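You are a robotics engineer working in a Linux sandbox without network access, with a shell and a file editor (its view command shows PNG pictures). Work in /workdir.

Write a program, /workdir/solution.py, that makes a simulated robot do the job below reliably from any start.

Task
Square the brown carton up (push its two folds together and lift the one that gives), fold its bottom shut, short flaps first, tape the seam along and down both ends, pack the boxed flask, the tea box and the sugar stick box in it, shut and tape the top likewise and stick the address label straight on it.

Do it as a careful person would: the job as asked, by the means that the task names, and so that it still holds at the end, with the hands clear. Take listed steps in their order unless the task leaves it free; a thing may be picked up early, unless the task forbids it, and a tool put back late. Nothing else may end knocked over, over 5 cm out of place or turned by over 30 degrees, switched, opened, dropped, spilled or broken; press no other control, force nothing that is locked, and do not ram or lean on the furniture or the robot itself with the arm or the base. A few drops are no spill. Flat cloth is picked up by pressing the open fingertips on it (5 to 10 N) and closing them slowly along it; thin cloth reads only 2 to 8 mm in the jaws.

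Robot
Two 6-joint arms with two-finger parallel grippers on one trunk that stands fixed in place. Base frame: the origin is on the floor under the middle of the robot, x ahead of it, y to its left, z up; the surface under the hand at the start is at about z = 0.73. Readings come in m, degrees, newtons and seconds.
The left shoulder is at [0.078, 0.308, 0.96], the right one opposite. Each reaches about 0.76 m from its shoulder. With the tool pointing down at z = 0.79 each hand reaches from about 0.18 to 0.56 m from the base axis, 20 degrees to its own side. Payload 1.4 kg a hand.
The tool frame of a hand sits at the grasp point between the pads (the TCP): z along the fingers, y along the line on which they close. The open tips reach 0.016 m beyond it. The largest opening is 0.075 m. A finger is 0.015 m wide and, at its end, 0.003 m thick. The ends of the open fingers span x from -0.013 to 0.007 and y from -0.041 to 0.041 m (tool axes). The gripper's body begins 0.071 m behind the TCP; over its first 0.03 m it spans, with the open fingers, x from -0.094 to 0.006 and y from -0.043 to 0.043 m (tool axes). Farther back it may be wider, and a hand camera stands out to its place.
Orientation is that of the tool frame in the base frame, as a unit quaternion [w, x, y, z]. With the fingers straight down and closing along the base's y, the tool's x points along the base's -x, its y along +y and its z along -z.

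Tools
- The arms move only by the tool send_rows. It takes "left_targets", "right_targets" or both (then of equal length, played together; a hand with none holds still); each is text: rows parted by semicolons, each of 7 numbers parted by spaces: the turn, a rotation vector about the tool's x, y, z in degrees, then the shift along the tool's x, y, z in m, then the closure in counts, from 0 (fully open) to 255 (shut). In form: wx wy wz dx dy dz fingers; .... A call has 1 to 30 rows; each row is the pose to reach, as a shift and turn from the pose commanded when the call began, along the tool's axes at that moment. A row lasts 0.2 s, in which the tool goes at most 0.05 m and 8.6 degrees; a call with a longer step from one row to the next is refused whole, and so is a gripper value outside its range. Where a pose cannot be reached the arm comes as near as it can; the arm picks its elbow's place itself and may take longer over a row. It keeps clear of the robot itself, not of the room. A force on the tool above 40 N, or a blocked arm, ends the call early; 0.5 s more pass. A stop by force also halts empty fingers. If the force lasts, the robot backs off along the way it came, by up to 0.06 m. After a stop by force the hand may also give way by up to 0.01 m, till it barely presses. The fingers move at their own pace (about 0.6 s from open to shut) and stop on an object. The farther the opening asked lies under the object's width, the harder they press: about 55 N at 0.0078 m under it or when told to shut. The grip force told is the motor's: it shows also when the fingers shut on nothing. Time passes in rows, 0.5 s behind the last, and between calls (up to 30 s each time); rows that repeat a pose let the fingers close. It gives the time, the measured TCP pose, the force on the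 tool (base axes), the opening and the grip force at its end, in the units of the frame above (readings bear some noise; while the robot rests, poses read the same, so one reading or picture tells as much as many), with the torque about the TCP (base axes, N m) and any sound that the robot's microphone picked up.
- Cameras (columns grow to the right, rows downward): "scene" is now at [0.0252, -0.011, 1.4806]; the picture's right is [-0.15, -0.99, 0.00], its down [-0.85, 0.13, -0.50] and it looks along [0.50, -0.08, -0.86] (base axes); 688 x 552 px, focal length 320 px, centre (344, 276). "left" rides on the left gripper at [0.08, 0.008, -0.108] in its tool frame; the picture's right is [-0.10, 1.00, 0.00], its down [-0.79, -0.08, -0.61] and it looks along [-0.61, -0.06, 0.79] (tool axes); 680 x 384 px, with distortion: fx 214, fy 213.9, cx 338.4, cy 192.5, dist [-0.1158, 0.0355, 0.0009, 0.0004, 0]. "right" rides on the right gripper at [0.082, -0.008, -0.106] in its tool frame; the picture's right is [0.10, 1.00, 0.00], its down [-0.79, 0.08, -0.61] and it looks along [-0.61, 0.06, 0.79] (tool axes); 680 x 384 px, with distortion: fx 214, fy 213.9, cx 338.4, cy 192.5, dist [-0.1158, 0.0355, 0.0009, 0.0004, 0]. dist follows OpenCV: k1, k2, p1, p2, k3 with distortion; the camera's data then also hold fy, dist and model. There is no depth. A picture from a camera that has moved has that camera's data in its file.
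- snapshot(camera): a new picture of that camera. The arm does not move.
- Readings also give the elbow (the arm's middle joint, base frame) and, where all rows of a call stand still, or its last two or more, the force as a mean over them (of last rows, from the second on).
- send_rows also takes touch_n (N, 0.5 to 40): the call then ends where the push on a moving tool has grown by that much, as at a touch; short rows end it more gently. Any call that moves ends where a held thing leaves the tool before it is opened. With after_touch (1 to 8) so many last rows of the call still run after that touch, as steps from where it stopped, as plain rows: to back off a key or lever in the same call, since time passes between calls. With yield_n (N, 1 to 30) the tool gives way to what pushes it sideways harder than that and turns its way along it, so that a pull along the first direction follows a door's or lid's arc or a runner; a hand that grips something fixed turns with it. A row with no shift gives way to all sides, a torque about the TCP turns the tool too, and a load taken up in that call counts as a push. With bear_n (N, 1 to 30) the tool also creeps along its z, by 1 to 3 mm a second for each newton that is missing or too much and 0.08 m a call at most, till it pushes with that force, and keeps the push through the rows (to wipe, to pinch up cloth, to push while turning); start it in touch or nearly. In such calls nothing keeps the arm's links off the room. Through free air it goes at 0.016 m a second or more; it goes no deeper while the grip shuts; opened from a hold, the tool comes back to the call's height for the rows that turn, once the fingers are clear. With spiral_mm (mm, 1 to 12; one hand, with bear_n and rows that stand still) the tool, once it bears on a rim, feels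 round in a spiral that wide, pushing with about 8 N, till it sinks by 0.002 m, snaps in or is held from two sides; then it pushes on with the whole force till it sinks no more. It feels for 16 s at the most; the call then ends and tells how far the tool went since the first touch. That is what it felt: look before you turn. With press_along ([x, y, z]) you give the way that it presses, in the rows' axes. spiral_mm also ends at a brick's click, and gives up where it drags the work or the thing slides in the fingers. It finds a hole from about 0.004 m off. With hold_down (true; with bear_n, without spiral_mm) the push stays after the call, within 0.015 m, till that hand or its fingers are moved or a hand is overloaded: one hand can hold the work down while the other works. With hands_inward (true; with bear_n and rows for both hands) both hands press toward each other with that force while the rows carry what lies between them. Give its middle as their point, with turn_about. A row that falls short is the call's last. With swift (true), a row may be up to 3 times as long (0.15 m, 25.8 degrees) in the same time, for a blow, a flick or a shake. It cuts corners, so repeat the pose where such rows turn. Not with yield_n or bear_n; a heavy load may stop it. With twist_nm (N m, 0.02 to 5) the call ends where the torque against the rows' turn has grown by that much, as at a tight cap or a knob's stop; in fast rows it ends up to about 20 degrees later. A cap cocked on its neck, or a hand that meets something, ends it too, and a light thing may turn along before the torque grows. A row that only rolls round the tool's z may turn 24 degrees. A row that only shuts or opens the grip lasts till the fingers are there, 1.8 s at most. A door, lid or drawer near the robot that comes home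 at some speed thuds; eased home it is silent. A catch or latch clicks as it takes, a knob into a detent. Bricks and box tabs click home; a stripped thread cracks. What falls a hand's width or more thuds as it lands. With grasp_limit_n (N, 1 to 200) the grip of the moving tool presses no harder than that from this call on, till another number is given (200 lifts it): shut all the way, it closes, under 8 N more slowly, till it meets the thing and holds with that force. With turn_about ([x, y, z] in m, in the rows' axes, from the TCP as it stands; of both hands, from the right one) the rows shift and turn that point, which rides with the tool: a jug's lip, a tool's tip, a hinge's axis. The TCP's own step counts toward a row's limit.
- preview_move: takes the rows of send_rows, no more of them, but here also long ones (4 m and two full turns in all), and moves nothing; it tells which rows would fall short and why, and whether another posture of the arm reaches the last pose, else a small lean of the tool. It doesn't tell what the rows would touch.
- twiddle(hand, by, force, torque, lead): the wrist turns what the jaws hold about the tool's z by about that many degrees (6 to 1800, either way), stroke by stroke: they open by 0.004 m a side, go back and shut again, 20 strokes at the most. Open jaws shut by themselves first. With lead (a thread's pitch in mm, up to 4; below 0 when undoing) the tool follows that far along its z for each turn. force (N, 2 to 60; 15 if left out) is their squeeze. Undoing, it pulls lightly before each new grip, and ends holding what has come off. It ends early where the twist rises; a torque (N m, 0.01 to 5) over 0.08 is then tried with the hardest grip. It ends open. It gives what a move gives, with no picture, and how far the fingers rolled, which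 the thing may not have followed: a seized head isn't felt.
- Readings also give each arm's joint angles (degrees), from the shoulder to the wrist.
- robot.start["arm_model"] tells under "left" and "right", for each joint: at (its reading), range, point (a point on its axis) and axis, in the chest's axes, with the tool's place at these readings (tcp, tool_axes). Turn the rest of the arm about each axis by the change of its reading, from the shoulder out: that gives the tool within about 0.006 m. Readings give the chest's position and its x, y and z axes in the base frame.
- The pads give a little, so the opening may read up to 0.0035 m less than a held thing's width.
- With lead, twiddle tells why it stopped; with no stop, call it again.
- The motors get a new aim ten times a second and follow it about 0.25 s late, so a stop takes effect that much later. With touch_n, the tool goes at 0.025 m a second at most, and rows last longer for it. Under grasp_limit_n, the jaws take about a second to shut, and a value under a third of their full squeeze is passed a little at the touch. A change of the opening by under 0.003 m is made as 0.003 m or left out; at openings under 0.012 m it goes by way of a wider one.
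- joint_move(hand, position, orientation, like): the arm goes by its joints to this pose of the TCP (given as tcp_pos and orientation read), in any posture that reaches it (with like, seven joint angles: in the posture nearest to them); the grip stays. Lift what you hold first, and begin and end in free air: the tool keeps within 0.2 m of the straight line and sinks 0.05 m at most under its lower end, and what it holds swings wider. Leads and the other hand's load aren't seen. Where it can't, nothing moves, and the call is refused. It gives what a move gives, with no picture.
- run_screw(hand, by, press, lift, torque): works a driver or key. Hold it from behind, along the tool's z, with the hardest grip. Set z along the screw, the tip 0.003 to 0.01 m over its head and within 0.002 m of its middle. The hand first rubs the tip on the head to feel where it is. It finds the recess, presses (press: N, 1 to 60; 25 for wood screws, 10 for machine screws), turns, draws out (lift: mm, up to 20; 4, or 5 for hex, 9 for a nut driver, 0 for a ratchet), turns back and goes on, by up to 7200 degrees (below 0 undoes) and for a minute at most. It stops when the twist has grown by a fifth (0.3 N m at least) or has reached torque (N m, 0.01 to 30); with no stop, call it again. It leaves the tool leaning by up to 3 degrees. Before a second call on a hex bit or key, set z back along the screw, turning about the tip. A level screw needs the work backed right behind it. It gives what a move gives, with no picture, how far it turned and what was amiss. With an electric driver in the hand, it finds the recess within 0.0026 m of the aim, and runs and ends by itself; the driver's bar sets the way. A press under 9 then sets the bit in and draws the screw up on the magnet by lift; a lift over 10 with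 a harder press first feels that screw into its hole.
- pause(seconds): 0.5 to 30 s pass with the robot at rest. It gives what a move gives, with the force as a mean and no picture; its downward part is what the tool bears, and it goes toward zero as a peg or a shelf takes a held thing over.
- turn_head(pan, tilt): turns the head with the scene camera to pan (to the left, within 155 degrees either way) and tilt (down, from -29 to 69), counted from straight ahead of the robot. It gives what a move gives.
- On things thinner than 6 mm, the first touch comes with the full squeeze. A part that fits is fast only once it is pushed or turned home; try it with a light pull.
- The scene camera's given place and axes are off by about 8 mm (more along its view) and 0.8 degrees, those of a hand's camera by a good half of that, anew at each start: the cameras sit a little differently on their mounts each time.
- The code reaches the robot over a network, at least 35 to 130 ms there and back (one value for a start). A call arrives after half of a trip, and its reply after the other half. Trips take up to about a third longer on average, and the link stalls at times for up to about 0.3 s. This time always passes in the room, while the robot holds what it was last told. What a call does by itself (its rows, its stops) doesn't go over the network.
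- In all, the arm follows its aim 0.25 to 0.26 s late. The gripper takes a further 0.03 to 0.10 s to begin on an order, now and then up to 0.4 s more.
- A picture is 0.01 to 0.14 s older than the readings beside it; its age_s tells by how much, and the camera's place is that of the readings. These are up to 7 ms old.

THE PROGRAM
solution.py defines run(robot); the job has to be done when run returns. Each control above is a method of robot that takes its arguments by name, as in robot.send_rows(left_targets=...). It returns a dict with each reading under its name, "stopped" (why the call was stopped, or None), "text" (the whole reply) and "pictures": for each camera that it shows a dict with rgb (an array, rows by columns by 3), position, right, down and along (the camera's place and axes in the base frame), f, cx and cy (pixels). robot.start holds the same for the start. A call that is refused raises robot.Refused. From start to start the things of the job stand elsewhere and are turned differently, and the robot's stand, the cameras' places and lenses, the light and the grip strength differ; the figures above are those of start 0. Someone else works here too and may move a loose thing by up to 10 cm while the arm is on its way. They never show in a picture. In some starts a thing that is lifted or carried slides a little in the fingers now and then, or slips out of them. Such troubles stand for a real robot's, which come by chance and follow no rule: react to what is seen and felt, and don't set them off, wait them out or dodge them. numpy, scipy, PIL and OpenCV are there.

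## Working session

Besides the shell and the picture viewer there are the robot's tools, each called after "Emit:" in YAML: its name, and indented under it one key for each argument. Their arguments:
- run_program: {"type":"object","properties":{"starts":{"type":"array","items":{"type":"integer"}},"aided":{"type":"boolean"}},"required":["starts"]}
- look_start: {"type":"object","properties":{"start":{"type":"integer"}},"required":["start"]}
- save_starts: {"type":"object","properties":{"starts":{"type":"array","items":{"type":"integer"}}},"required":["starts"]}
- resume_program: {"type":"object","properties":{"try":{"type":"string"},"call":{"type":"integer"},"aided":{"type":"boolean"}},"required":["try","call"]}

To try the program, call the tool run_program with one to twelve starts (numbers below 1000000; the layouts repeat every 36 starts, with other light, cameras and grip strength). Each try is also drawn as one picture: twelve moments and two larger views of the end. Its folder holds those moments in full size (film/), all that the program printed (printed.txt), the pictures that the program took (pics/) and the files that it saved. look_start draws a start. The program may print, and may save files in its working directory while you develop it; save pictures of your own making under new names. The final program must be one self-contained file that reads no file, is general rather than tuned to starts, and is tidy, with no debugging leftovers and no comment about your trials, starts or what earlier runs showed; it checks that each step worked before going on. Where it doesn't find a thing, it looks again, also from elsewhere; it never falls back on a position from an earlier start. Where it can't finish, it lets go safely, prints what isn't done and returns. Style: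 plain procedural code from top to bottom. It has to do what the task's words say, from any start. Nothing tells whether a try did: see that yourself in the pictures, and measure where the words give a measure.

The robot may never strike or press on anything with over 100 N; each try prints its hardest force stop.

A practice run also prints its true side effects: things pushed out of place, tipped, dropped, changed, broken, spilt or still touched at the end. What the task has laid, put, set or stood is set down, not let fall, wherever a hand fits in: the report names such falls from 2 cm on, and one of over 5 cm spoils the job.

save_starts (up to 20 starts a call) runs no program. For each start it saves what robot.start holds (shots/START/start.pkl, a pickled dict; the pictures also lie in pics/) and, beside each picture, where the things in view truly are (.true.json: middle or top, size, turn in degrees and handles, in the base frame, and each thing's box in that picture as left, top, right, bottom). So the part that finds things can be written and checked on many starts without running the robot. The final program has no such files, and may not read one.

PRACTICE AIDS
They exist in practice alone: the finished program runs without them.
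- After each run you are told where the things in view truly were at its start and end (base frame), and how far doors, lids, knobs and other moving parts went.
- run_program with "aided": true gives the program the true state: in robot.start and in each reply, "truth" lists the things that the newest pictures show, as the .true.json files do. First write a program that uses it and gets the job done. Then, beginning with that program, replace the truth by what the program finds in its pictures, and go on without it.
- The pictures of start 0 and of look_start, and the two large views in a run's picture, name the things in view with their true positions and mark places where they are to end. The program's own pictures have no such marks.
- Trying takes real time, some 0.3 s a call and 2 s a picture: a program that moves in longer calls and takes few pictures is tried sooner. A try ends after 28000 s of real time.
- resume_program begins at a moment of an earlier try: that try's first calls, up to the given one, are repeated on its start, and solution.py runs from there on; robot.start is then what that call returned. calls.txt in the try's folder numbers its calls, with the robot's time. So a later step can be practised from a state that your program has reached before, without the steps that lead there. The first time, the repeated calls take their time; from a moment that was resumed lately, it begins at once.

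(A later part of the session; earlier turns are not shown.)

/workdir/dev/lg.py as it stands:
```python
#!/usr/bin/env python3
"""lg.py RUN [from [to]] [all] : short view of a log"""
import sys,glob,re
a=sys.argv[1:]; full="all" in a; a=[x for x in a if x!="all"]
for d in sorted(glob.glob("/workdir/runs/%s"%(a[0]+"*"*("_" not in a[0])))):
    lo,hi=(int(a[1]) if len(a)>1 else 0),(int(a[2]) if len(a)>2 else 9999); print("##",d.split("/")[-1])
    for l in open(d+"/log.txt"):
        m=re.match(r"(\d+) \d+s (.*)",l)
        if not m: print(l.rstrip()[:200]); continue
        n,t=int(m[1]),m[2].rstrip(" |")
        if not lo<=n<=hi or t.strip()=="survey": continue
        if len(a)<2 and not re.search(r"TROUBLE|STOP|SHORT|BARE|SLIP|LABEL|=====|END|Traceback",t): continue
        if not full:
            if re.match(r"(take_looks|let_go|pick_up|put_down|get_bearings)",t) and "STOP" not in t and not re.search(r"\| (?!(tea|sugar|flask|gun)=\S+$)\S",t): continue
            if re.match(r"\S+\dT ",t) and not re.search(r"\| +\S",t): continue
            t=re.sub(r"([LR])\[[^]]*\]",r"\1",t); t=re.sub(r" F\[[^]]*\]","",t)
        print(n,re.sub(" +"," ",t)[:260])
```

Emit:
run_program:
  starts: [12,21,24,35,32,33,0,4,11,13]
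  aided: true

```text
start 12: the program ran to its end; ended at 1224 s after 666 calls; force stops 0; side effects: none; picture: runs/111_start12/film.png
truly, at the start (base frame, m): brown carton middle [0.479, -0.23, 0.732], turned -71.0 degrees; boxed flask middle [0.332, 0.095, 0.757], turned -86.0 degrees; brown carton inside top [0.437, -0.244, 0.818], turned -71.0 degrees; tea box middle [0.459, 0.054, 0.751], turned 18.0 degrees; sugar stick box middle [0.479, 0.201, 0.747], turned -163.0 degrees; address label middle [0.635, -0.009, 0.805], turned -86.0 degrees; brown carton left bottom flap middle [0.382, -0.226, 0.739], turned to 0.0 degrees (shut 90.0, open 0.0); brown carton front bottom flap middle [0.39, -0.261, 0.732], turned to 0.0 degrees (shut 90.0, open 0.0); brown carton left wall middle [0.467, -0.196, 0.739], turned to 2.0 degrees (shut 90.0, open 0.0); brown carton back bottom flap middle [0.447, -0.421, 0.742], turned to 0.0 degrees (shut 90.0, open 0.0); brown carton left top flap middle [0.552, -0.167, 0.739], turned to 0.0 degrees (shut 90.0, open 0.0); brown carton front top flap middle [0.567, -0.198, 0.732], turned to 0.0 degrees (shut 90.0, open 0.0); brown carton back wall middle [0.535, -0.39, 0.742], turned to 178.0 degrees (shut 90.0, open 0.0); brown carton back top flap middle [0.624, -0.359, 0.742], turned to 0.0 degrees (shut 90.0, open 0.0)
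truly, at the end (base frame, m): brown carton middle [0.442, -0.341, 0.782], turned 155.0 degrees; sugar stick box middle [0.513, -0.336, 0.755], turned 157.0 degrees; address label middle [0.499, -0.223, 0.835], turned -117.0 degrees; brown carton front top flap middle [0.46, -0.302, 0.833], turned to 90.2 degrees (shut 90.0, open 0.0); brown carton right top flap middle [0.405, -0.226, 0.829], turned to 89.9 degrees (shut 90.0, open 0.0)
truly, parts that move: brown carton left bottom flap turns from 90 (shut) to 0 (open) degrees: 0 at the start, 0 to 124.2 on the way, 89.7 at the end; brown carton front bottom flap turns from 90 (shut) to 0 (open) degrees: 0 at the start, -0.4 to 90.3 on the way, 90 at the end; brown carton left wall turns from 90 (shut) to 0 (open) degrees: 2 at the start, 2 to 135 on the way, 87.7 at the end; brown carton back bottom flap turns from 90 (shut) to 0 (open) degrees: 0 at the start, -7.6 to 90.3 on the way, 90 at the end; brown carton left top flap turns from 90 (shut) to 0 (open) degrees: 0 at the start, -2.8 to 114.6 on the way, 90 at the end; brown carton front top flap turns from 90 (shut) to 0 (open) degrees: 0 at the start, -2.6 to 90.3 on the way, 90.2 at the end; brown carton back wall turns from 90 (shut) to 0 (open) degrees: 178 at the start, 45 to 178 on the way, 92.3 at the end; brown carton back top flap turns from 90 (shut) to 0 (open) degrees: 0 at the start, -1.6 to 90.3 on the way, 90.2 at the end
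Trying to square the carton: the sugar was moved.
Trying to square the carton: stopped in row 6 (left hand): the held thing left the tool; the commanded pose is now the measured one.
Trying to shut and tape the bottom: the tape has a gap.
Starting the strip: stopped in row 18 (right hand): the held thing left the tool; the commanded pose is now the measured one.
The carton is packed, taped and labelled.

start 21: the program ran to its end; ended at 997 s after 518 calls; force stops 0; side effects: none; picture: runs/111_start21/film.png
truly, at the start (base frame, m): brown carton middle [0.522, -0.238, 0.732], turned -84.0 degrees; boxed flask middle [0.416, 0.023, 0.757], turned -88.0 degrees; brown carton inside top [0.478, -0.242, 0.818], turned -84.0 degrees; tea box middle [0.55, 0.036, 0.751], turned -177.0 degrees; sugar stick box middle [0.706, -0.039, 0.747], turned 0.0 degrees; address label middle [0.68, 0.081, 0.805], turned -68.0 degrees; brown carton left bottom flap middle [0.429, -0.212, 0.739], turned to 0.0 degrees (shut 90.0, open 0.0); brown carton front bottom flap middle [0.429, -0.247, 0.732], turned to 0.0 degrees (shut 90.0, open 0.0); brown carton back bottom flap middle [0.447, -0.416, 0.742], turned to 0.0 degrees (shut 90.0, open 0.0); brown carton left wall middle [0.518, -0.203, 0.739], turned to 2.0 degrees (shut 90.0, open 0.0); brown carton back wall middle [0.54, -0.406, 0.742], turned to 178.0 degrees (shut 90.0, open 0.0); brown carton left top flap middle [0.608, -0.193, 0.739], turned to 0.0 degrees (shut 90.0, open 0.0); brown carton back top flap middle [0.634, -0.397, 0.742], turned to 0.0 degrees (shut 90.0, open 0.0)
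truly, at the end (base frame, m): brown carton middle [0.414, -0.311, 0.782], turned 151.0 degrees; sugar stick box middle [0.483, -0.313, 0.755], turned -28.0 degrees; address label middle [0.473, -0.194, 0.835], turned -119.0 degrees; brown carton front top flap middle [0.435, -0.273, 0.833], turned to 90.2 degrees (shut 90.0, open 0.0); brown carton right top flap middle [0.385, -0.194, 0.829], turned to 89.9 degrees (shut 90.0, open 0.0)
truly, parts that move: brown carton left bottom flap turns from 90 (shut) to 0 (open) degrees: 0 at the start, 0 to 113.3 on the way, 89.8 at the end; brown carton front bottom flap turns from 90 (shut) to 0 (open) degrees: 0 at the start, 0 to 90.3 on the way, 90 at the end; brown carton back bottom flap turns from 90 (shut) to 0 (open) degrees: 0 at the start, -7.2 to 90.3 on the way, 90 at the end; brown carton left wall turns from 90 (shut) to 0 (open) degrees: 2 at the start, 2 to 135 on the way, 87.8 at the end; brown carton back wall turns from 90 (shut) to 0 (open) degrees: 178 at the start, 45 to 178 on the way, 92.2 at the end; brown carton left top flap turns from 90 (shut) to 0 (open) degrees: 0 at the start, -2.2 to 113.8 on the way, 90 at the end; brown carton back top flap turns from 90 (shut) to 0 (open) degrees: 0 at the start, -1.8 to 90.3 on the way, 90.2 at the end; brown carton front top flap turns from 90 (shut) to 0 (open) degrees: 0 at the start, -2.7 to 90.3 on the way, 90.2 at the end
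Trying to stand it bottom up: the sugar isn't in the jaws.
The carton is packed, taped and labelled.

start 24: the program ran to its end; ended at 473 s after 266 calls; force stops 0; side effects: none; picture: runs/111_start24/film.png
truly, at the start (base frame, m): brown carton middle [0.427, -0.131, 0.732], turned -80.0 degrees; boxed flask middle [0.325, 0.15, 0.757], turned -90.0 degrees; brown carton inside top [0.383, -0.139, 0.818], turned -80.0 degrees; tea box middle [0.494, 0.227, 0.751], turned -157.0 degrees; sugar stick box middle [0.431, 0.089, 0.747], turned -14.0 degrees; address label middle [0.619, 0.164, 0.805], turned -101.0 degrees; brown carton left bottom flap middle [0.333, -0.112, 0.739], turned to 0.0 degrees (shut 90.0, open 0.0); brown carton front bottom flap middle [0.335, -0.147, 0.732], turned to 0.0 degrees (shut 90.0, open 0.0); brown carton left wall middle [0.421, -0.096, 0.739], turned to 2.0 degrees (shut 90.0, open 0.0); brown carton back bottom flap middle [0.365, -0.315, 0.742], turned to 0.0 degrees (shut 90.0, open 0.0); brown carton back wall middle [0.458, -0.298, 0.742], turned to 178.0 degrees (shut 90.0, open 0.0); brown carton left top flap middle [0.509, -0.08, 0.739], turned to 0.0 degrees (shut 90.0, open 0.0); brown carton front top flap middle [0.52, -0.114, 0.732], turned to 0.0 degrees (shut 90.0, open 0.0); brown carton back top flap middle [0.55, -0.281, 0.742], turned to 0.0 degrees (shut 90.0, open 0.0)
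truly, at the end (base frame, m): brown carton middle [0.313, -0.156, 0.866], turned -38.0 degrees; boxed flask middle [0.36, 0.249, 0.757], turned 82.0 degrees; brown carton inside top [0.366, -0.087, 0.911], turned -38.0 degrees; tea box middle [0.494, 0.227, 0.751], turned -157.0 degrees; sugar stick box middle [0.576, 0.328, 0.747], turned 8.0 degrees; address label middle [0.733, 0.324, 0.73], turned 86.0 degrees; red tape gun middle [0.487, -0.575, 0.759], turned 75.0 degrees
truly, parts that move: brown carton left bottom flap turns from 90 (shut) to 0 (open) degrees: 0 at the start, 0 to 127.7 on the way, 90 at the end; brown carton front bottom flap turns from 90 (shut) to 0 (open) degrees: 0 at the start, -1 to 90.3 on the way, 90.2 at the end; brown carton left wall turns from 90 (shut) to 0 (open) degrees: 2 at the start, 2 to 102.6 on the way, 90.5 at the end; brown carton back bottom flap turns from 90 (shut) to 0 (open) degrees: 0 at the start, -7.3 to 90.3 on the way, 90.2 at the end; brown carton back wall turns from 90 (shut) to 0 (open) degrees: 178 at the start, 77.4 to 178 on the way, 89.5 at the end; brown carton left top flap turns from 90 (shut) to 0 (open) degrees: 0 at the start, 0 to 0 on the way, -0 at the end; brown carton front top flap turns from 90 (shut) to 0 (open) degrees: 0 at the start, -0.4 to 4.9 on the way, -0.1 at the end; brown carton back top flap turns from 90 (shut) to 0 (open) degrees: 0 at the start, -1.4 to 1.2 on the way, 0.9 at the end
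Trying to square the carton: the sugar was moved.
Trying to shut and tape the bottom: the roller isn't on the seam.
Drawing the right hand back: the right hand doesn't get there.
Drawing the left hand back: the left hand doesn't get there.
Drawing the right hand back: the right hand isn't free.
Drawing the right hand back: the right hand doesn't get there.
Drawing the left hand back: the left hand doesn't get there.
Drawing the right hand back: the right hand isn't free.
Trying to shut and tape the bottom: the right hand doesn't get there.
Drawing the right hand back: the right hand doesn't get there.
Drawing the left hand back: the left hand doesn't get there.
Drawing the right hand back: the right hand isn't free.
Drawing the left hand back: the left hand doesn't get there.
Trying to shut and tape the bottom: the right hand doesn't get there.
Drawing the left hand back: the left hand doesn't get there.
Drawing the left hand back: the left hand doesn't get there.
Trying to shut and tape the bottom: the right hand doesn't get there.
Drawing the left hand back: the left hand doesn't get there.
Drawing the left hand back: the left hand doesn't get there.
Trying to shut and tape the bottom: the right hand doesn't get there.
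Drawing the left hand back: the left hand doesn't get there.
Drawing the left hand back: the left hand doesn't get there.
Not done: shut and tape the bottom, lay it on its end, stand it upright, pack the flask, pack the tea, pack the sugar, shut and tape the top, put the gun back, stick the label on.

start 35: the program ran to its end; ended at 1015 s after 542 calls; force stops 0; side effects: none; picture: runs/111_start35/film.png
truly, at the start (base frame, m): boxed flask middle [0.349, 0.121, 0.757], turned 89.0 degrees; brown carton inside top [0.523, -0.202, 0.818], turned -118.0 degrees; tea box middle [0.559, 0.186, 0.751], turned -91.0 degrees; sugar stick box middle [0.504, 0.013, 0.747], turned -12.0 degrees; address label middle [0.645, 0.08, 0.805], turned -90.0 degrees; brown carton back bottom flap middle [0.4, -0.329, 0.742], turned to 0.0 degrees (shut 90.0, open 0.0); brown carton right bottom flap middle [0.387, -0.362, 0.735], turned to -0.0 degrees (shut 90.0, open 0.0); brown carton front bottom flap middle [0.48, -0.179, 0.732], turned to 0.0 degrees (shut 90.0, open 0.0); brown carton left bottom flap middle [0.5, -0.15, 0.739], turned to 0.0 degrees (shut 90.0, open 0.0); brown carton back wall middle [0.483, -0.373, 0.742], turned to 178.0 degrees (shut 90.0, open 0.0); brown carton left wall middle [0.579, -0.192, 0.739], turned to 2.0 degrees (shut 90.0, open 0.0); brown carton back top flap middle [0.566, -0.417, 0.742], turned to 0.0 degrees (shut 90.0, open 0.0); brown carton left top flap middle [0.659, -0.234, 0.739], turned to 0.0 degrees (shut 90.0, open 0.0)
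truly, at the end (base frame, m): brown carton middle [0.423, -0.232, 0.782], turned 158.0 degrees; brown carton inside top [0.456, -0.152, 0.738], turned 158.0 degrees; sugar stick box middle [0.494, -0.225, 0.755], turned -21.0 degrees; address label middle [0.47, -0.114, 0.835], turned -113.0 degrees
truly, parts that move: brown carton back bottom flap turns from 90 (shut) to 0 (open) degrees: 0 at the start, -7.8 to 90.3 on the way, 90 at the end; brown carton right bottom flap turns from 90 (shut) to 0 (open) degrees: -0 at the start, -0.5 to 124.6 on the way, 89.7 at the end; brown carton front bottom flap turns from 90 (shut) to 0 (open) degrees: 0 at the start, -0.6 to 90.3 on the way, 90 at the end; brown carton left bottom flap turns from 90 (shut) to 0 (open) degrees: 0 at the start, -0.4 to 127 on the way, 89.8 at the end; brown carton back wall turns from 90 (shut) to 0 (open) degrees: 178 at the start, 45 to 178 on the way, 92.2 at the end; brown carton left wall turns from 90 (shut) to 0 (open) degrees: 2 at the start, 2 to 135 on the way, 87.8 at the end; brown carton back top flap turns from 90 (shut) to 0 (open) degrees: 0 at the start, -1.2 to 90.3 on the way, 90.2 at the end; brown carton left top flap turns from 90 (shut) to 0 (open) degrees: 0 at the start, -2.1 to 115 on the way, 89.9 at the end
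Trying to square the carton: the left arm doesn't reach.
Trying to square the carton: the left arm doesn't reach.
The carton is packed, taped and labelled.

start 32: the program ran to its end; ended at 516 s after 286 calls; force stops 0; side effects: none; picture: runs/111_start32/film.png
truly, at the start (base frame, m): brown carton middle [0.488, -0.265, 0.732], turned -90.0 degrees; boxed flask middle [0.385, 0.025, 0.757], turned 85.0 degrees; brown carton inside top [0.443, -0.265, 0.818], turned -90.0 degrees; tea box middle [0.492, 0.088, 0.751], turned -139.0 degrees; sugar stick box middle [0.509, -0.048, 0.747], turned -119.0 degrees; address label middle [0.613, 0.01, 0.805], turned -90.0 degrees; brown carton left bottom flap middle [0.398, -0.23, 0.739], turned to 0.0 degrees (shut 90.0, open 0.0); brown carton front bottom flap middle [0.394, -0.265, 0.732], turned to 0.0 degrees (shut 90.0, open 0.0); brown carton left wall middle [0.488, -0.23, 0.739], turned to 2.0 degrees (shut 90.0, open 0.0); brown carton back bottom flap middle [0.394, -0.435, 0.742], turned to 0.0 degrees (shut 90.0, open 0.0); brown carton left top flap middle [0.578, -0.23, 0.739], turned to 0.0 degrees (shut 90.0, open 0.0); brown carton back wall middle [0.488, -0.435, 0.742], turned to 178.0 degrees (shut 90.0, open 0.0); brown carton front top flap middle [0.582, -0.265, 0.732], turned to 0.0 degrees (shut 90.0, open 0.0); brown carton back top flap middle [0.582, -0.435, 0.742], turned to 0.0 degrees (shut 90.0, open 0.0); label feeder middle [0.639, 0.01, 0.767], turned -90.0 degrees
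truly, at the end (base frame, m): brown carton middle [0.364, -0.228, 0.866], turned -4.0 degrees; boxed flask middle [0.422, 0.229, 0.757], turned 145.0 degrees; brown carton inside top [0.37, -0.141, 0.911], turned -4.0 degrees; tea box middle [0.579, 0.243, 0.751], turned 164.0 degrees; sugar stick box middle [0.343, 0.159, 0.747], turned -79.0 degrees; address label middle [0.613, 0.01, 0.805], turned -90.0 degrees; red tape gun middle [0.423, -0.506, 0.759], turned 55.0 degrees; brown carton front bottom flap middle [0.367, -0.185, 0.917], turned to 90.2 degrees (shut 90.0, open 0.0); brown carton left bottom flap middle [0.294, -0.137, 0.913], turned to 89.9 degrees (shut 90.0, open 0.0); brown carton front top flap middle [0.364, -0.227, 0.773], turned to 0.7 degrees (shut 90.0, open 0.0)
truly, parts that move: brown carton left bottom flap turns from 90 (shut) to 0 (open) degrees: 0 at the start, 0 to 124.9 on the way, 89.9 at the end; brown carton front bottom flap turns from 90 (shut) to 0 (open) degrees: 0 at the start, -0.9 to 90.3 on the way, 90.2 at the end; brown carton left wall turns from 90 (shut) to 0 (open) degrees: 2 at the start, 2 to 135 on the way, 88.5 at the end; brown carton back bottom flap turns from 90 (shut) to 0 (open) degrees: 0 at the start, -6.6 to 90.3 on the way, 90.2 at the end; brown carton left top flap turns from 90 (shut) to 0 (open) degrees: 0 at the start, 0 to 0 on the way, 0 at the end; brown carton back wall turns from 90 (shut) to 0 (open) degrees: 178 at the start, 45 to 178 on the way, 91.5 at the end; brown carton front top flap turns from 90 (shut) to 0 (open) degrees: 0 at the start, -1.6 to 5.1 on the way, 0.7 at the end; brown carton back top flap turns from 90 (shut) to 0 (open) degrees: 0 at the start, -1.3 to 3.3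 on the way, 1.8 at the end
Trying to lay it on its end: the left hand doesn't get there.
Trying to lay it on its end: the left hand doesn't get there.
Trying to lay it on its end: the left hand doesn't get there.
Trying to lay it on its end: the left hand doesn't get there.
Not done: lay it on its end, stand it upright, pack the flask, pack the tea, pack the sugar, shut and tape the top, put the gun back, stick the label on.

start 33: the program ran to its end; ended at 973 s after 545 calls; force stops 0; side effects: none; picture: runs/111_start33/film.png
truly, at the start (base frame, m): brown carton middle [0.524, -0.255, 0.732], turned -116.0 degrees; boxed flask middle [0.376, 0.158, 0.757], turned 92.0 degrees; brown carton inside top [0.484, -0.236, 0.818], turned -116.0 degrees; tea box middle [0.467, 0.101, 0.751], turned 78.0 degrees; sugar stick box middle [0.455, -0.036, 0.747], turned 178.0 degrees; address label middle [0.606, 0.037, 0.805], turned -124.0 degrees; brown carton front bottom flap middle [0.44, -0.214, 0.732], turned to 0.0 degrees (shut 90.0, open 0.0); brown carton left bottom flap middle [0.459, -0.184, 0.739], turned to 0.0 degrees (shut 90.0, open 0.0); brown carton back bottom flap middle [0.364, -0.366, 0.742], turned to 0.0 degrees (shut 90.0, open 0.0); brown carton right bottom flap middle [0.352, -0.399, 0.735], turned to -0.0 degrees (shut 90.0, open 0.0); brown carton left wall middle [0.539, -0.224, 0.739], turned to 2.0 degrees (shut 90.0, open 0.0); brown carton back wall middle [0.449, -0.408, 0.742], turned to 178.0 degrees (shut 90.0, open 0.0); brown carton left top flap middle [0.62, -0.263, 0.739], turned to 0.0 degrees (shut 90.0, open 0.0); brown carton back top flap middle [0.533, -0.449, 0.742], turned to 0.0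 degrees (shut 90.0, open 0.0); label feeder middle [0.628, 0.022, 0.767], turned -124.0 degrees
truly, at the end (base frame, m): brown carton middle [0.432, -0.207, 0.782], turned 154.0 degrees; brown carton inside top [0.469, -0.128, 0.738], turned 154.0 degrees; sugar stick box middle [0.502, -0.205, 0.755], turned 156.0 degrees; address label middle [0.473, -0.08, 0.835], turned -115.0 degrees; red tape gun middle [0.534, -0.628, 0.759], turned 24.0 degrees
truly, parts that move: brown carton front bottom flap turns from 90 (shut) to 0 (open) degrees: 0 at the start, -0.4 to 90.3 on the way, 90 at the end; brown carton left bottom flap turns from 90 (shut) to 0 (open) degrees: 0 at the start, -0.6 to 118.5 on the way, 89.7 at the end; brown carton back bottom flap turns from 90 (shut) to 0 (open) degrees: 0 at the start, -8.1 to 90.3 on the way, 90 at the end; brown carton right bottom flap turns from 90 (shut) to 0 (open) degrees: -0 at the start, -0 to 109.1 on the way, 89.7 at the end; brown carton left wall turns from 90 (shut) to 0 (open) degrees: 2 at the start, 2 to 102.2 on the way, 87.7 at the end; brown carton back wall turns from 90 (shut) to 0 (open) degrees: 178 at the start, 77.8 to 178 on the way, 92.3 at the end; brown carton left top flap turns from 90 (shut) to 0 (open) degrees: 0 at the start, -2.8 to 115 on the way, 90 at the end; brown carton back top flap turns from 90 (shut) to 0 (open) degrees: 0 at the start, -1.5 to 90.3 on the way, 90.2 at the end
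Trying to square the carton: the left arm doesn't reach.
Trying to square the carton: the left arm doesn't reach.
The carton is packed, taped and labelled.

start 0: the program ran to its end; ended at 1032 s after 596 calls; force stops 0; side effects: none; picture: runs/111_start0/film.png
truly, at the start (base frame, m): boxed flask middle [0.328, 0.045, 0.757], turned -90.0 degrees; brown carton inside top [0.408, -0.221, 0.818], turned -90.0 degrees; tea box middle [0.43, 0.172, 0.751], turned 1.0 degrees; sugar stick box middle [0.448, -0.028, 0.747], turned 0.0 degrees; address label middle [0.563, 0.06, 0.805], turned -90.0 degrees; brown carton left bottom flap middle [0.363, -0.186, 0.739], turned to 0.0 degrees (shut 90.0, open 0.0); brown carton front bottom flap middle [0.359, -0.221, 0.732], turned to 0.0 degrees (shut 90.0, open 0.0); brown carton left wall middle [0.453, -0.186, 0.739], turned to 2.0 degrees (shut 90.0, open 0.0); brown carton back bottom flap middle [0.361, -0.391, 0.742], turned to 0.0 degrees (shut 90.0, open 0.0); brown carton back wall middle [0.454, -0.391, 0.742], turned to 178.0 degrees (shut 90.0, open 0.0); brown carton left top flap middle [0.543, -0.185, 0.739], turned to 0.0 degrees (shut 90.0, open 0.0); brown carton front top flap middle [0.547, -0.22, 0.732], turned to 0.0 degrees (shut 90.0, open 0.0); brown carton back top flap middle [0.548, -0.39, 0.742], turned to 0.0 degrees (shut 90.0, open 0.0); label feeder middle [0.589, 0.06, 0.767], turned -90.0 degrees
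truly, at the end (base frame, m): brown carton middle [0.414, -0.277, 0.782], turned 151.0 degrees; sugar stick box middle [0.485, -0.281, 0.755], turned -30.0 degrees; address label middle [0.479, -0.163, 0.835], turned -120.0 degrees; red tape gun middle [0.496, -0.649, 0.759], turned 10.0 degrees; brown carton front top flap middle [0.435, -0.239, 0.833], turned to 90.2 degrees (shut 90.0, open 0.0)
truly, parts that move: brown carton left bottom flap turns from 90 (shut) to 0 (open) degrees: 0 at the start, 0 to 126 on the way, 89.8 at the end; brown carton front bottom flap turns from 90 (shut) to 0 (open) degrees: 0 at the start, -1.5 to 90.3 on the way, 90 at the end; brown carton left wall turns from 90 (shut) to 0 (open) degrees: 2 at the start, 2 to 112.7 on the way, 90.6 at the end; brown carton back bottom flap turns from 90 (shut) to 0 (open) degrees: 0 at the start, -8.3 to 90.3 on the way, 90 at the end; brown carton back wall turns from 90 (shut) to 0 (open) degrees: 178 at the start, 67.3 to 178 on the way, 89.4 at the end; brown carton left top flap turns from 90 (shut) to 0 (open) degrees: 0 at the start, -2.9 to 113 on the way, 90 at the end; brown carton front top flap turns from 90 (shut) to 0 (open) degrees: 0 at the start, -3 to 90.3 on the way, 90.2 at the end; brown carton back top flap turns from 90 (shut) to 0 (open) degrees: 0 at the start, -3.2 to 90.3 on the way, 90.2 at the end
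Trying to shut and tape the bottom: stopped in row 4 (right hand): the held thing left the tool; the commanded pose is now the measured one.
Starting the strip: stopped in row 7 (right hand): the held thing left the tool; the commanded pose is now the measured one.
The carton is packed, taped and labelled.

start 4: the program ran to its end; ended at 888 s after 489 calls; force stops 0; side effects: none; picture: runs/111_start4/film.png
truly, at the start (base frame, m): boxed flask middle [0.274, 0.046, 0.757], turned -90.0 degrees; brown carton inside top [0.403, -0.241, 0.818], turned -108.0 degrees; tea box middle [0.39, 0.109, 0.751], turned 17.0 degrees; sugar stick box middle [0.439, -0.071, 0.747], turned -12.0 degrees; address label middle [0.536, 0.096, 0.805], turned -121.0 degrees; brown carton front bottom flap middle [0.356, -0.226, 0.732], turned to 0.0 degrees (shut 90.0, open 0.0); brown carton left bottom flap middle [0.371, -0.193, 0.739], turned to 0.0 degrees (shut 90.0, open 0.0); brown carton back bottom flap middle [0.302, -0.387, 0.742], turned to 0.0 degrees (shut 90.0, open 0.0); brown carton right bottom flap middle [0.295, -0.421, 0.735], turned to -0.0 degrees (shut 90.0, open 0.0); brown carton left wall middle [0.456, -0.222, 0.739], turned to 2.0 degrees (shut 90.0, open 0.0); brown carton back wall middle [0.391, -0.416, 0.742], turned to 178.0 degrees (shut 90.0, open 0.0); brown carton front top flap middle [0.534, -0.285, 0.732], turned to 0.0 degrees (shut 90.0, open 0.0); brown carton left top flap middle [0.541, -0.25, 0.739], turned to 0.0 degrees (shut 90.0, open 0.0); brown carton back top flap middle [0.48, -0.446, 0.742], turned to 0.0 degrees (shut 90.0, open 0.0)
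truly, at the end (base frame, m): brown carton middle [0.416, -0.214, 0.782], turned 154.0 degrees; brown carton inside top [0.453, -0.136, 0.738], turned 154.0 degrees; sugar stick box middle [0.479, -0.214, 0.755], turned -25.0 degrees; address label middle [0.474, -0.095, 0.835], turned -116.0 degrees
truly, parts that move: brown carton front bottom flap turns from 90 (shut) to 0 (open) degrees: 0 at the start, -0.8 to 90.3 on the way, 90 at the end; brown carton left bottom flap turns from 90 (shut) to 0 (open) degrees: 0 at the start, 0 to 125.8 on the way, 89.8 at the end; brown carton back bottom flap turns from 90 (shut) to 0 (open) degrees: 0 at the start, -8.2 to 90.3 on the way, 90 at the end; brown carton right bottom flap turns from 90 (shut) to 0 (open) degrees: -0 at the start, -0 to 119.2 on the way, 89.7 at the end; brown carton left wall turns from 90 (shut) to 0 (open) degrees: 2 at the start, 2 to 103.6 on the way, 90 at the end; brown carton back wall turns from 90 (shut) to 0 (open) degrees: 178 at the start, 76.4 to 178 on the way, 90 at the end; brown carton front top flap turns from 90 (shut) to 0 (open) degrees: 0 at the start, -3.4 to 90.3 on the way, 90.2 at the end; brown carton left top flap turns from 90 (shut) to 0 (open) degrees: 0 at the start, -2.2 to 114.8 on the way, 90 at the end
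The carton is packed, taped and labelled.

start 11: the program ran to its end; ended at 604 s after 328 calls; force stops 0; side effects: none; picture: runs/111_start11/film.png
truly, at the start (base frame, m): boxed flask middle [0.258, 0.119, 0.757], turned -94.0 degrees; brown carton inside top [0.381, -0.093, 0.818], turned -95.0 degrees; tea box middle [0.413, 0.252, 0.751], turned -170.0 degrees; sugar stick box middle [0.381, 0.102, 0.747], turned -4.0 degrees; address label middle [0.55, 0.119, 0.805], turned -78.0 degrees; brown carton back bottom flap middle [0.316, -0.258, 0.742], turned to 0.0 degrees (shut 90.0, open 0.0); brown carton back wall middle [0.409, -0.266, 0.742], turned to 178.0 degrees (shut 90.0, open 0.0); brown carton front bottom flap middle [0.332, -0.088, 0.732], turned to 0.0 degrees (shut 90.0, open 0.0); brown carton left bottom flap middle [0.339, -0.054, 0.739], turned to 0.0 degrees (shut 90.0, open 0.0); brown carton left wall middle [0.428, -0.062, 0.739], turned to 2.0 degrees (shut 90.0, open 0.0); brown carton back top flap middle [0.503, -0.275, 0.742], turned to 0.0 degrees (shut 90.0, open 0.0); brown carton front top flap middle [0.518, -0.106, 0.732], turned to 0.0 degrees (shut 90.0, open 0.0); brown carton left top flap middle [0.518, -0.071, 0.739], turned to 0.0 degrees (shut 90.0, open 0.0); label feeder middle [0.575, 0.124, 0.767], turned -78.0 degrees; leaflet middle [0.722, -0.221, 0.863], turned -75.0 degrees
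truly, at the end (base frame, m): brown carton middle [0.324, -0.223, 0.854], turned -81.0 degrees; boxed flask middle [0.553, 0.305, 0.757], turned -65.0 degrees; tea box middle [0.413, 0.252, 0.751], turned -170.0 degrees; sugar stick box middle [0.325, 0.343, 0.747], turned 11.0 degrees; address label middle [0.55, 0.119, 0.805], turned -78.0 degrees; red tape gun middle [0.429, -0.5, 0.759], turned 65.0 degrees; brown carton front top flap middle [0.231, -0.239, 0.854], turned to -0.0 degrees (shut 90.0, open 0.0); brown carton left top flap middle [0.22, -0.15, 0.975], turned to 0.1 degrees (shut 90.0, open 0.0); brown carton left wall middle [0.309, -0.135, 0.975], turned to 91.1 degrees (shut 90.0, open 0.0)
truly, parts that move: brown carton back bottom flap turns from 90 (shut) to 0 (open) degrees: 0 at the start, -8.2 to 90.3 on the way, 90.2 at the end; brown carton back wall turns from 90 (shut) to 0 (open) degrees: 178 at the start, 45 to 178 on the way, 88.9 at the end; brown carton front bottom flap turns from 90 (shut) to 0 (open) degrees: 0 at the start, -0.7 to 90.3 on the way, 90.2 at the end; brown carton left bottom flap turns from 90 (shut) to 0 (open) degrees: 0 at the start, 0 to 127.6 on the way, 90 at the end; brown carton left wall turns from 90 (shut) to 0 (open) degrees: 2 at the start, 2 to 135 on the way, 91.1 at the end; brown carton back top flap turns from 90 (shut) to 0 (open) degrees: 0 at the start, -0.7 to 1.7 on the way, 0.3 at the end; brown carton front top flap turns from 90 (shut) to 0 (open) degrees: 0 at the start, -0.1 to 5 on the way, -0 at the end; brown carton left top flap turns from 90 (shut) to 0 (open) degrees: 0 at the start, 0 to 0.1 on the way, 0.1 at the end
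Trying to stand it upright: the flap isn't in the jaws.
Trying to stand it upright: the flap isn't in the jaws.
Trying to stand it upright: the right hand doesn't get there.
Drawing the right hand back: the right arm doesn't reach.
Trying to stand it upright: the flap isn't in the jaws.
Trying to stand it upright: the right hand doesn't get there.
Drawing the right hand back: the right arm doesn't reach.
Not done: stand it upright, pack the flask, pack the tea, pack the sugar, shut and tape the top, put the gun back, stick the label on.

start 13: the program ran to its end; ended at 257 s after 149 calls; force stops 0; side effects: wp carton right bottom is still touched; picture: runs/111_start13/film.png
truly, at the start (base frame, m): brown carton middle [0.48, -0.224, 0.732], turned -93.0 degrees; boxed flask middle [0.266, 0.058, 0.757], turned 96.0 degrees; brown carton inside top [0.436, -0.222, 0.818], turned -93.0 degrees; tea box middle [0.403, 0.119, 0.751], turned 27.0 degrees; sugar stick box middle [0.395, -0.005, 0.747], turned -134.0 degrees; address label middle [0.513, 0.06, 0.805], turned -90.0 degrees; brown carton front bottom flap middle [0.387, -0.22, 0.732], turned to 0.0 degrees (shut 90.0, open 0.0); brown carton left bottom flap middle [0.392, -0.185, 0.739], turned to 0.0 degrees (shut 90.0, open 0.0); brown carton back bottom flap middle [0.379, -0.389, 0.742], turned to 0.0 degrees (shut 90.0, open 0.0); brown carton left wall middle [0.482, -0.189, 0.739], turned to 2.0 degrees (shut 90.0, open 0.0); brown carton back wall middle [0.473, -0.394, 0.742], turned to 178.0 degrees (shut 90.0, open 0.0); brown carton left top flap middle [0.572, -0.193, 0.739], turned to 0.0 degrees (shut 90.0, open 0.0); brown carton front top flap middle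 [0.574, -0.228, 0.732], turned to 0.0 degrees (shut 90.0, open 0.0); brown carton back top flap middle [0.566, -0.398, 0.742], turned to 0.0 degrees (shut 90.0, open 0.0); label feeder middle [0.539, 0.06, 0.767], turned -90.0 degrees
truly, at the end (base frame, m): brown carton middle [0.315, -0.114, 0.732], turned -102.0 degrees; boxed flask middle [0.582, 0.233, 0.757], turned 108.0 degrees; brown carton inside top [0.271, -0.105, 0.818], turned -102.0 degrees; tea box middle [0.47, 0.208, 0.751], turned 13.0 degrees; sugar stick box middle [0.323, 0.228, 0.747], turned 105.0 degrees; address label middle [0.513, 0.06, 0.805], turned -90.0 degrees; red tape gun middle [0.442, -0.651, 0.759], turned 10.0 degrees; brown carton right wall middle [0.29, -0.235, 0.819], turned to 89.2 degrees (shut 90.0, open 0.0); brown carton right bottom flap middle [0.202, -0.215, 0.818], turned to 1.5 degrees (shut 90.0, open 0.0); brown carton right top flap middle [0.378, -0.253, 0.818], turned to 0.0 degrees (shut 90.0, open 0.0)
truly, parts that move: brown carton front bottom flap turns from 90 (shut) to 0 (open) degrees: 0 at the start, 0 to 1 on the way, 1 at the end; brown carton left bottom flap turns from 90 (shut) to 0 (open) degrees: 0 at the start, 0 to 0 on the way, 0 at the end; brown carton back bottom flap turns from 90 (shut) to 0 (open) degrees: 0 at the start, 0 to 0 on the way, 0 at the end; brown carton left wall turns from 90 (shut) to 0 (open) degrees: 2 at the start, 2 to 107.2 on the way, 89.4 at the end; brown carton back wall turns from 90 (shut) to 0 (open) degrees: 178 at the start, 72.8 to 178 on the way, 90.6 at the end; brown carton left top flap turns from 90 (shut) to 0 (open) degrees: 0 at the start, 0 to 18.2 on the way, 6.4 at the end; brown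 carton front top flap turns from 90 (shut) to 0 (open) degrees: 0 at the start, 0 to 0.1 on the way, 0.1 at the end; brown carton back top flap turns from 90 (shut) to 0 (open) degrees: 0 at the start, -1.3 to 0 on the way, -1.2 at the end
Trying to square the carton: the fingers aren't at the folds.
Trying to square the carton: the left arm doesn't reach.
Trying to square the carton: the left arm doesn't reach.
Trying to square the carton: the left arm doesn't reach.
Not done: square the carton, stand it bottom up, shut and tape the bottom, lay it on its end, stand it upright, pack the flask, pack the tea, pack the sugar, shut and tape the top, put the gun back, stick the label on.
```

```bash
cd /workdir; python3 dev/lg.py 111_start24 | cut -c1-220 | head -30; python3 dev/ts.py 111
```

```text
## 111_start24
0 ===== 0 find the things real 0s
30 ===== 1 square the carton real 47s
35 TROUBLE pick_up:1026 the sugar was moved
37 ===== 1 square the carton real 61s
90 ===== 2 stand it bottom up real 177s
102 ===== 3 shut and tape the bottom real 202s
175  SLIP [1,0,0] -1.0 err[2,-1,0] tilt 89.5 err[2,0,1] tilt 90.5 true 90
190 TROUBLE run_strip:1812 the roller isn't on the seam
193 TROUBLE put_down:1051 the right hand doesn't get there
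195 TROUBLE stand_back:2273 the left hand doesn't get there
196 TROUBLE stand_back:2273 the right hand isn't free
199 TROUBLE put_down:1051 the right hand doesn't get there
201 TROUBLE stand_back:2273 the left hand doesn't get there
202 TROUBLE stand_back:2273 the right hand isn't free
204 ===== 3 shut and tape the bottom real 451s
208  BARE 244
209 TROUBLE missing_tape:1864 the right hand doesn't get there
212 TROUBLE put_down:1051 the right hand doesn't get there
214 TROUBLE stand_back:2273 the left hand doesn't get there
215 TROUBLE stand_back:2273 the right hand isn't free
219 TROUBLE stand_back:2273 the left hand doesn't get there
222 ===== 3 shut and tape the bottom real 481s
226  BARE 244
227 TROUBLE missing_tape:1864 the right hand doesn't get there
231 TROUBLE stand_back:2273 the left hand doesn't get there
235 TROUBLE stand_back:2273 the left hand doesn't get there
237 ===== 3 shut and tape the bottom real 500s
241  BARE 244
242 TROUBLE missing_tape:1864 the right hand doesn't get there
111_start0 180 yaw 61 wall [-139, -134, -132, -106, -109] (27 -2 0) edge 119 last [116] (-34 -4 5) [('mou', -66, 6), ('end', 110, -52)] [0, 38]
111_start0 289 yaw 66 wall [-142, -137, -134, -130, -128] (5 -2 0) edge 117 last [123] (-26 -3 4) [('mou', -32, 6), ('end', 112, -51)] [0, 0]
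111_start0 493 yaw 57 wall [-144, -140, -139, -137, -138] (0 0 0) edge 106 last [123] (-14 -1 2) [('end', 124, -62), ('end', 117, -54)] [0, 2]
111_start11 172 yaw 60 wall [-139, -135, -132, -129, -124] (6 -2 -1) edge 129 last [116] (-19 -1 3) [('end', 113, -54)] [0, 0]
111_start12 237 yaw 60 wall [-144, -139, -138, -136, -138] (0 0 0) edge 108 last [114] (-18 -8 4) [('run', -4, 4), ('end', 108, -54)] [180, 0]
111_start12 371 yaw 64 wall [-145, -139, -137, -133, -132] (4 0 0) edge 109 last [119] (-7 -2 2) [('end', 120, -52)] [0, 2]
111_start12 564 yaw 60 wall [-148, -143, -143, -139, -141] (0 0 0) edge 109 last [117] (0 0 0) [('end', 118, -65), ('end', 121, -53)] [0, 0]
111_start21 217 yaw 61 wall [-139, -135, -134, -133, -133] (0 0 0) edge 108 last [114] (-23 -3 5) [('end', 107, -58)] [0, 0]
111_start21 413 yaw 59 wall [-145, -141, -140, -137, -139] (0 0 0) edge 108 last [119] (0 0 0) [('end', 119, -64), ('end', 123, -57)] [0, 0]
111_start32 183 yaw 67 wall [-146, -140, -138, -133, -133] (7 -1 1) edge 108 last [116] (-22 -4 3) [('mou', -61, 3), ('end', 110, -54)] [0, 0]
111_start33 239 yaw 61 wall [-140, -134, -132, -128, -127] (5 -1 -1) edge 118 last [115] (-27 -6 6) [('end', 109, -54)] [0, 0]
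111_start33 436 yaw 63 wall [-144, -139, -137, -136, -122] (16 -1 -1) edge 116 last [127] (-12 -1 2) [('end', 127, -65), ('end', 122, -55)] [0, 0]
111_start35 248 yaw 58 wall [-141, -137, -134, -131, -130] (0 0 0) edge 110 last [116] (-9 -4 4) [('end', 120, -54)] [0, 2]
111_start35 440 yaw 62 wall [-145, -140, -139, -137, -139] (0 0 0) edge 110 last [119] (-8 -1 1) [('end', 120, -65), ('end', 117, -55)] [0, 2]
111_start4 192 yaw 61 wall [-143, -137, -135, -133, -134] (0 0 0) edge 124 last [118] (-26 -4 3) [('end', 109, -51)] [0, 0]
111_start4 387 yaw 62 wall [-145, -140, -139, -137, -139] (0 0 0) edge 109 last [120] (-12 0 1) [('end', 121, -65), ('end', 115, -55)] [0, 0]
```

View /workdir/runs/111_start24/film.png

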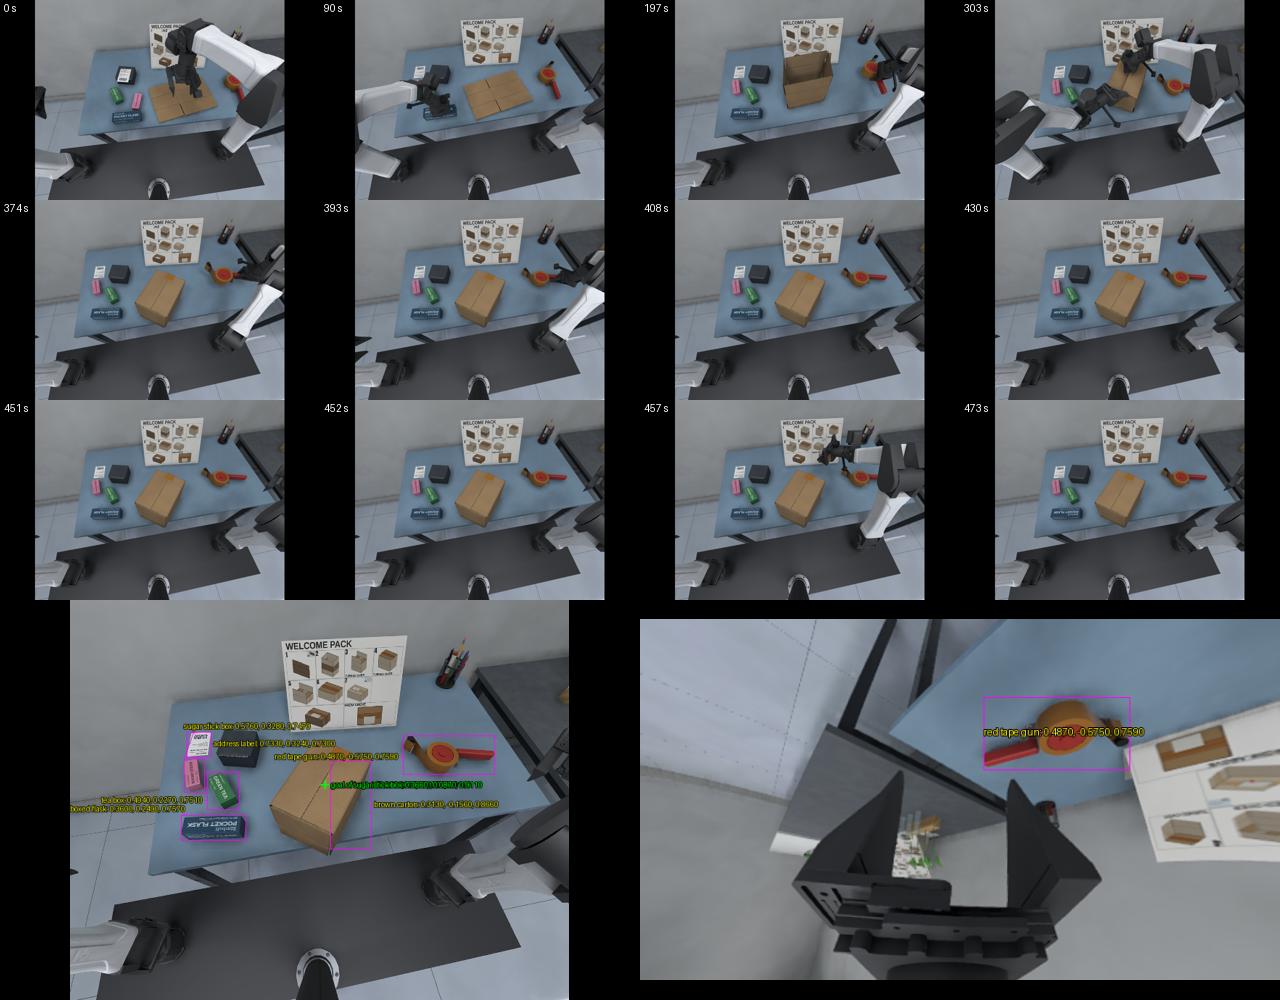

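```bash
cd /workdir; python3 dev/lg.py 111_start24 172 203 | cut -c1-250; grep -n "label" runs/111_start24/log.txt | cut -c1-200 | head
```

```text
## 111_start24
173  find [tea 0.00 ]
173  find
173  find
174 start_strip:1774T |L e[4,-2,-3] r1 D17.7 o43.7 |R e[1,0,-7] r1 o21.8 | gun=[639,-249,1016,155,90]
175  SLIP [1,0,0] -1.0 err[2,-1,0] tilt 89.5 err[2,0,1] tilt 90.5 true 90
176 start_strip:1776 |L e[4,-2,-2] r1 D17.7 o43.7 |R e[0,0,-6] r1 o21.8 | gun=[624,-242,996,177,89]
177 meet_wall:1755 |L e[4,-2,-2] r1 D17.7 o43.7 |R e[0,-2,1] r1 o21.8 ro[-139,-2,-60] | gun=[608,-234,1003,-104,89]
178 meet_wall:1757 |L e[4,-2,-2] r1 D17.7 o43.7 |R e[-2,0,-1] r0 o21.8 ro[-134,0,-61] | gun=[609,-233,1002,-88,90]
179 meet_wall:1757 |L e[4,-2,-2] r1 D17.7 o43.7 |R e[-3,1,0] r0 o21.8 ro[-132,1,-60] | gun=[608,-233,1003,-78,90]
180 meet_wall:1757 |L e[5,-3,-2] r1 D17.9 o43.7 |R e[-3,2,1] r1 o21.8 ro[-130,1,-58] | gun=[607,-232,1005,-94,90]
181 meet_wall:1762 |L e[5,-3,-1] r1 D18.2 o43.7 |R e[-2,2,3] r1 o21.8 ro[-125,2,-21] | C=[401,-211,871,-31,90] gun=[599,-227,1043,-31,90] rip
182 mount_edge:1792 |L e[5,-3,-1] r1 D18.2 o43.7 |R e[-2,1,7] r1 o21.8 ro[-125,2,2] | gun=[588,-223,1069,-27,90] rip
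183 mount_edge:1792 |L e[5,-3,-1] r1 D18.2 o43.7 |R e[-3,3,8] r1 o21.8 ro[-123,2,8] | gun=[587,-221,1075,-25,91] rip
184 mount_edge:1792 |L e[8,-3,2] r2 D18.9 o43.7 |R e[-9,7,2] r3 o21.8 ro[-103,0,8] | C=[401,-210,866,-31,90] gun=[574,-212,1074,-31,90]
185 mount_edge:1797 |L e[8,-3,2] r2 D18.9 o43.7 |R e[20,-27,-57] r9 o21.8 ro[-131,-39,-43] | gun=[574,-241,1025,-78,82] snap
186 run_strip:1808 |L e[8,-3,2] r2 D18.9 o43.7 |R e[1,-9,-25] r6 o21.8 ro[-115,-2,-48] | C=[386,-203,866,-32,90] gun=[592,-219,1016,-114,86]
187 mount_edge:1792 |L e[8,-4,2] r2 D18.9 o43.7 |R e[-2,-3,-25] r6 o21.8 ro[-109,2,-27] | C=[380,-199,866,-32,90] gun=[589,-212,1035,-118,86]
188 mount_edge:1797 |L e[8,-4,2] r2 D18.9 o43.7 |R e[16,-28,-65] r10 o21.8 ro[-123,-27,-51] | gun=[578,-228,1016,-88,81]
189 run_strip:1810 |L e[8,-4,2] r2 D18.9 o43.7 |R e[20,-24,-64] r10 o21.8 ro[-85,-21,-50] | C=[357,-184,866,-34,90] gun=[547,-202,1017,-84,81]
190 run_strip:1811 |L e[8,-4,2] r2 D18.9 o43.7 |R e[20,-22,-79] r11 o21.8 ro[-40,-24,-64] | C=[317,-158,866,-37,90] gun=[507,-178,1003,-85,80]
190 TROUBLE run_strip:1812 the roller isn't on the seam
193 put_down:1051T |R e[20,-38,8] r8 o21.8 | C=[313,-156,866,-38,90] gun=[447,-543,837,63,7]
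193 TROUBLE put_down:1051 the right hand doesn't get there
195 stand_back:2273T |L e[11,-34,-105] r18 D17.6 o74.6 |R e[20,-37,7] r8 o21.8 | in=[366,-87,911,-38,0]
195 TROUBLE stand_back:2273 the left hand doesn't get there
196 TROUBLE stand_back:2273 the right hand isn't free
199 TROUBLE put_down:1051 the right hand doesn't get there
201 TROUBLE stand_back:2273 the left hand doesn't get there
202 TROUBLE stand_back:2273 the right hand isn't free
42:46 74s put_down:1051T |L[573,331,836] e[-1,-3,0] r1 F[-1,-1,0] o44.6 | sugar=[571,324,819,7,4] label=[733,324,730,86,0] feeder=[644,162,767,-105,0]  
```

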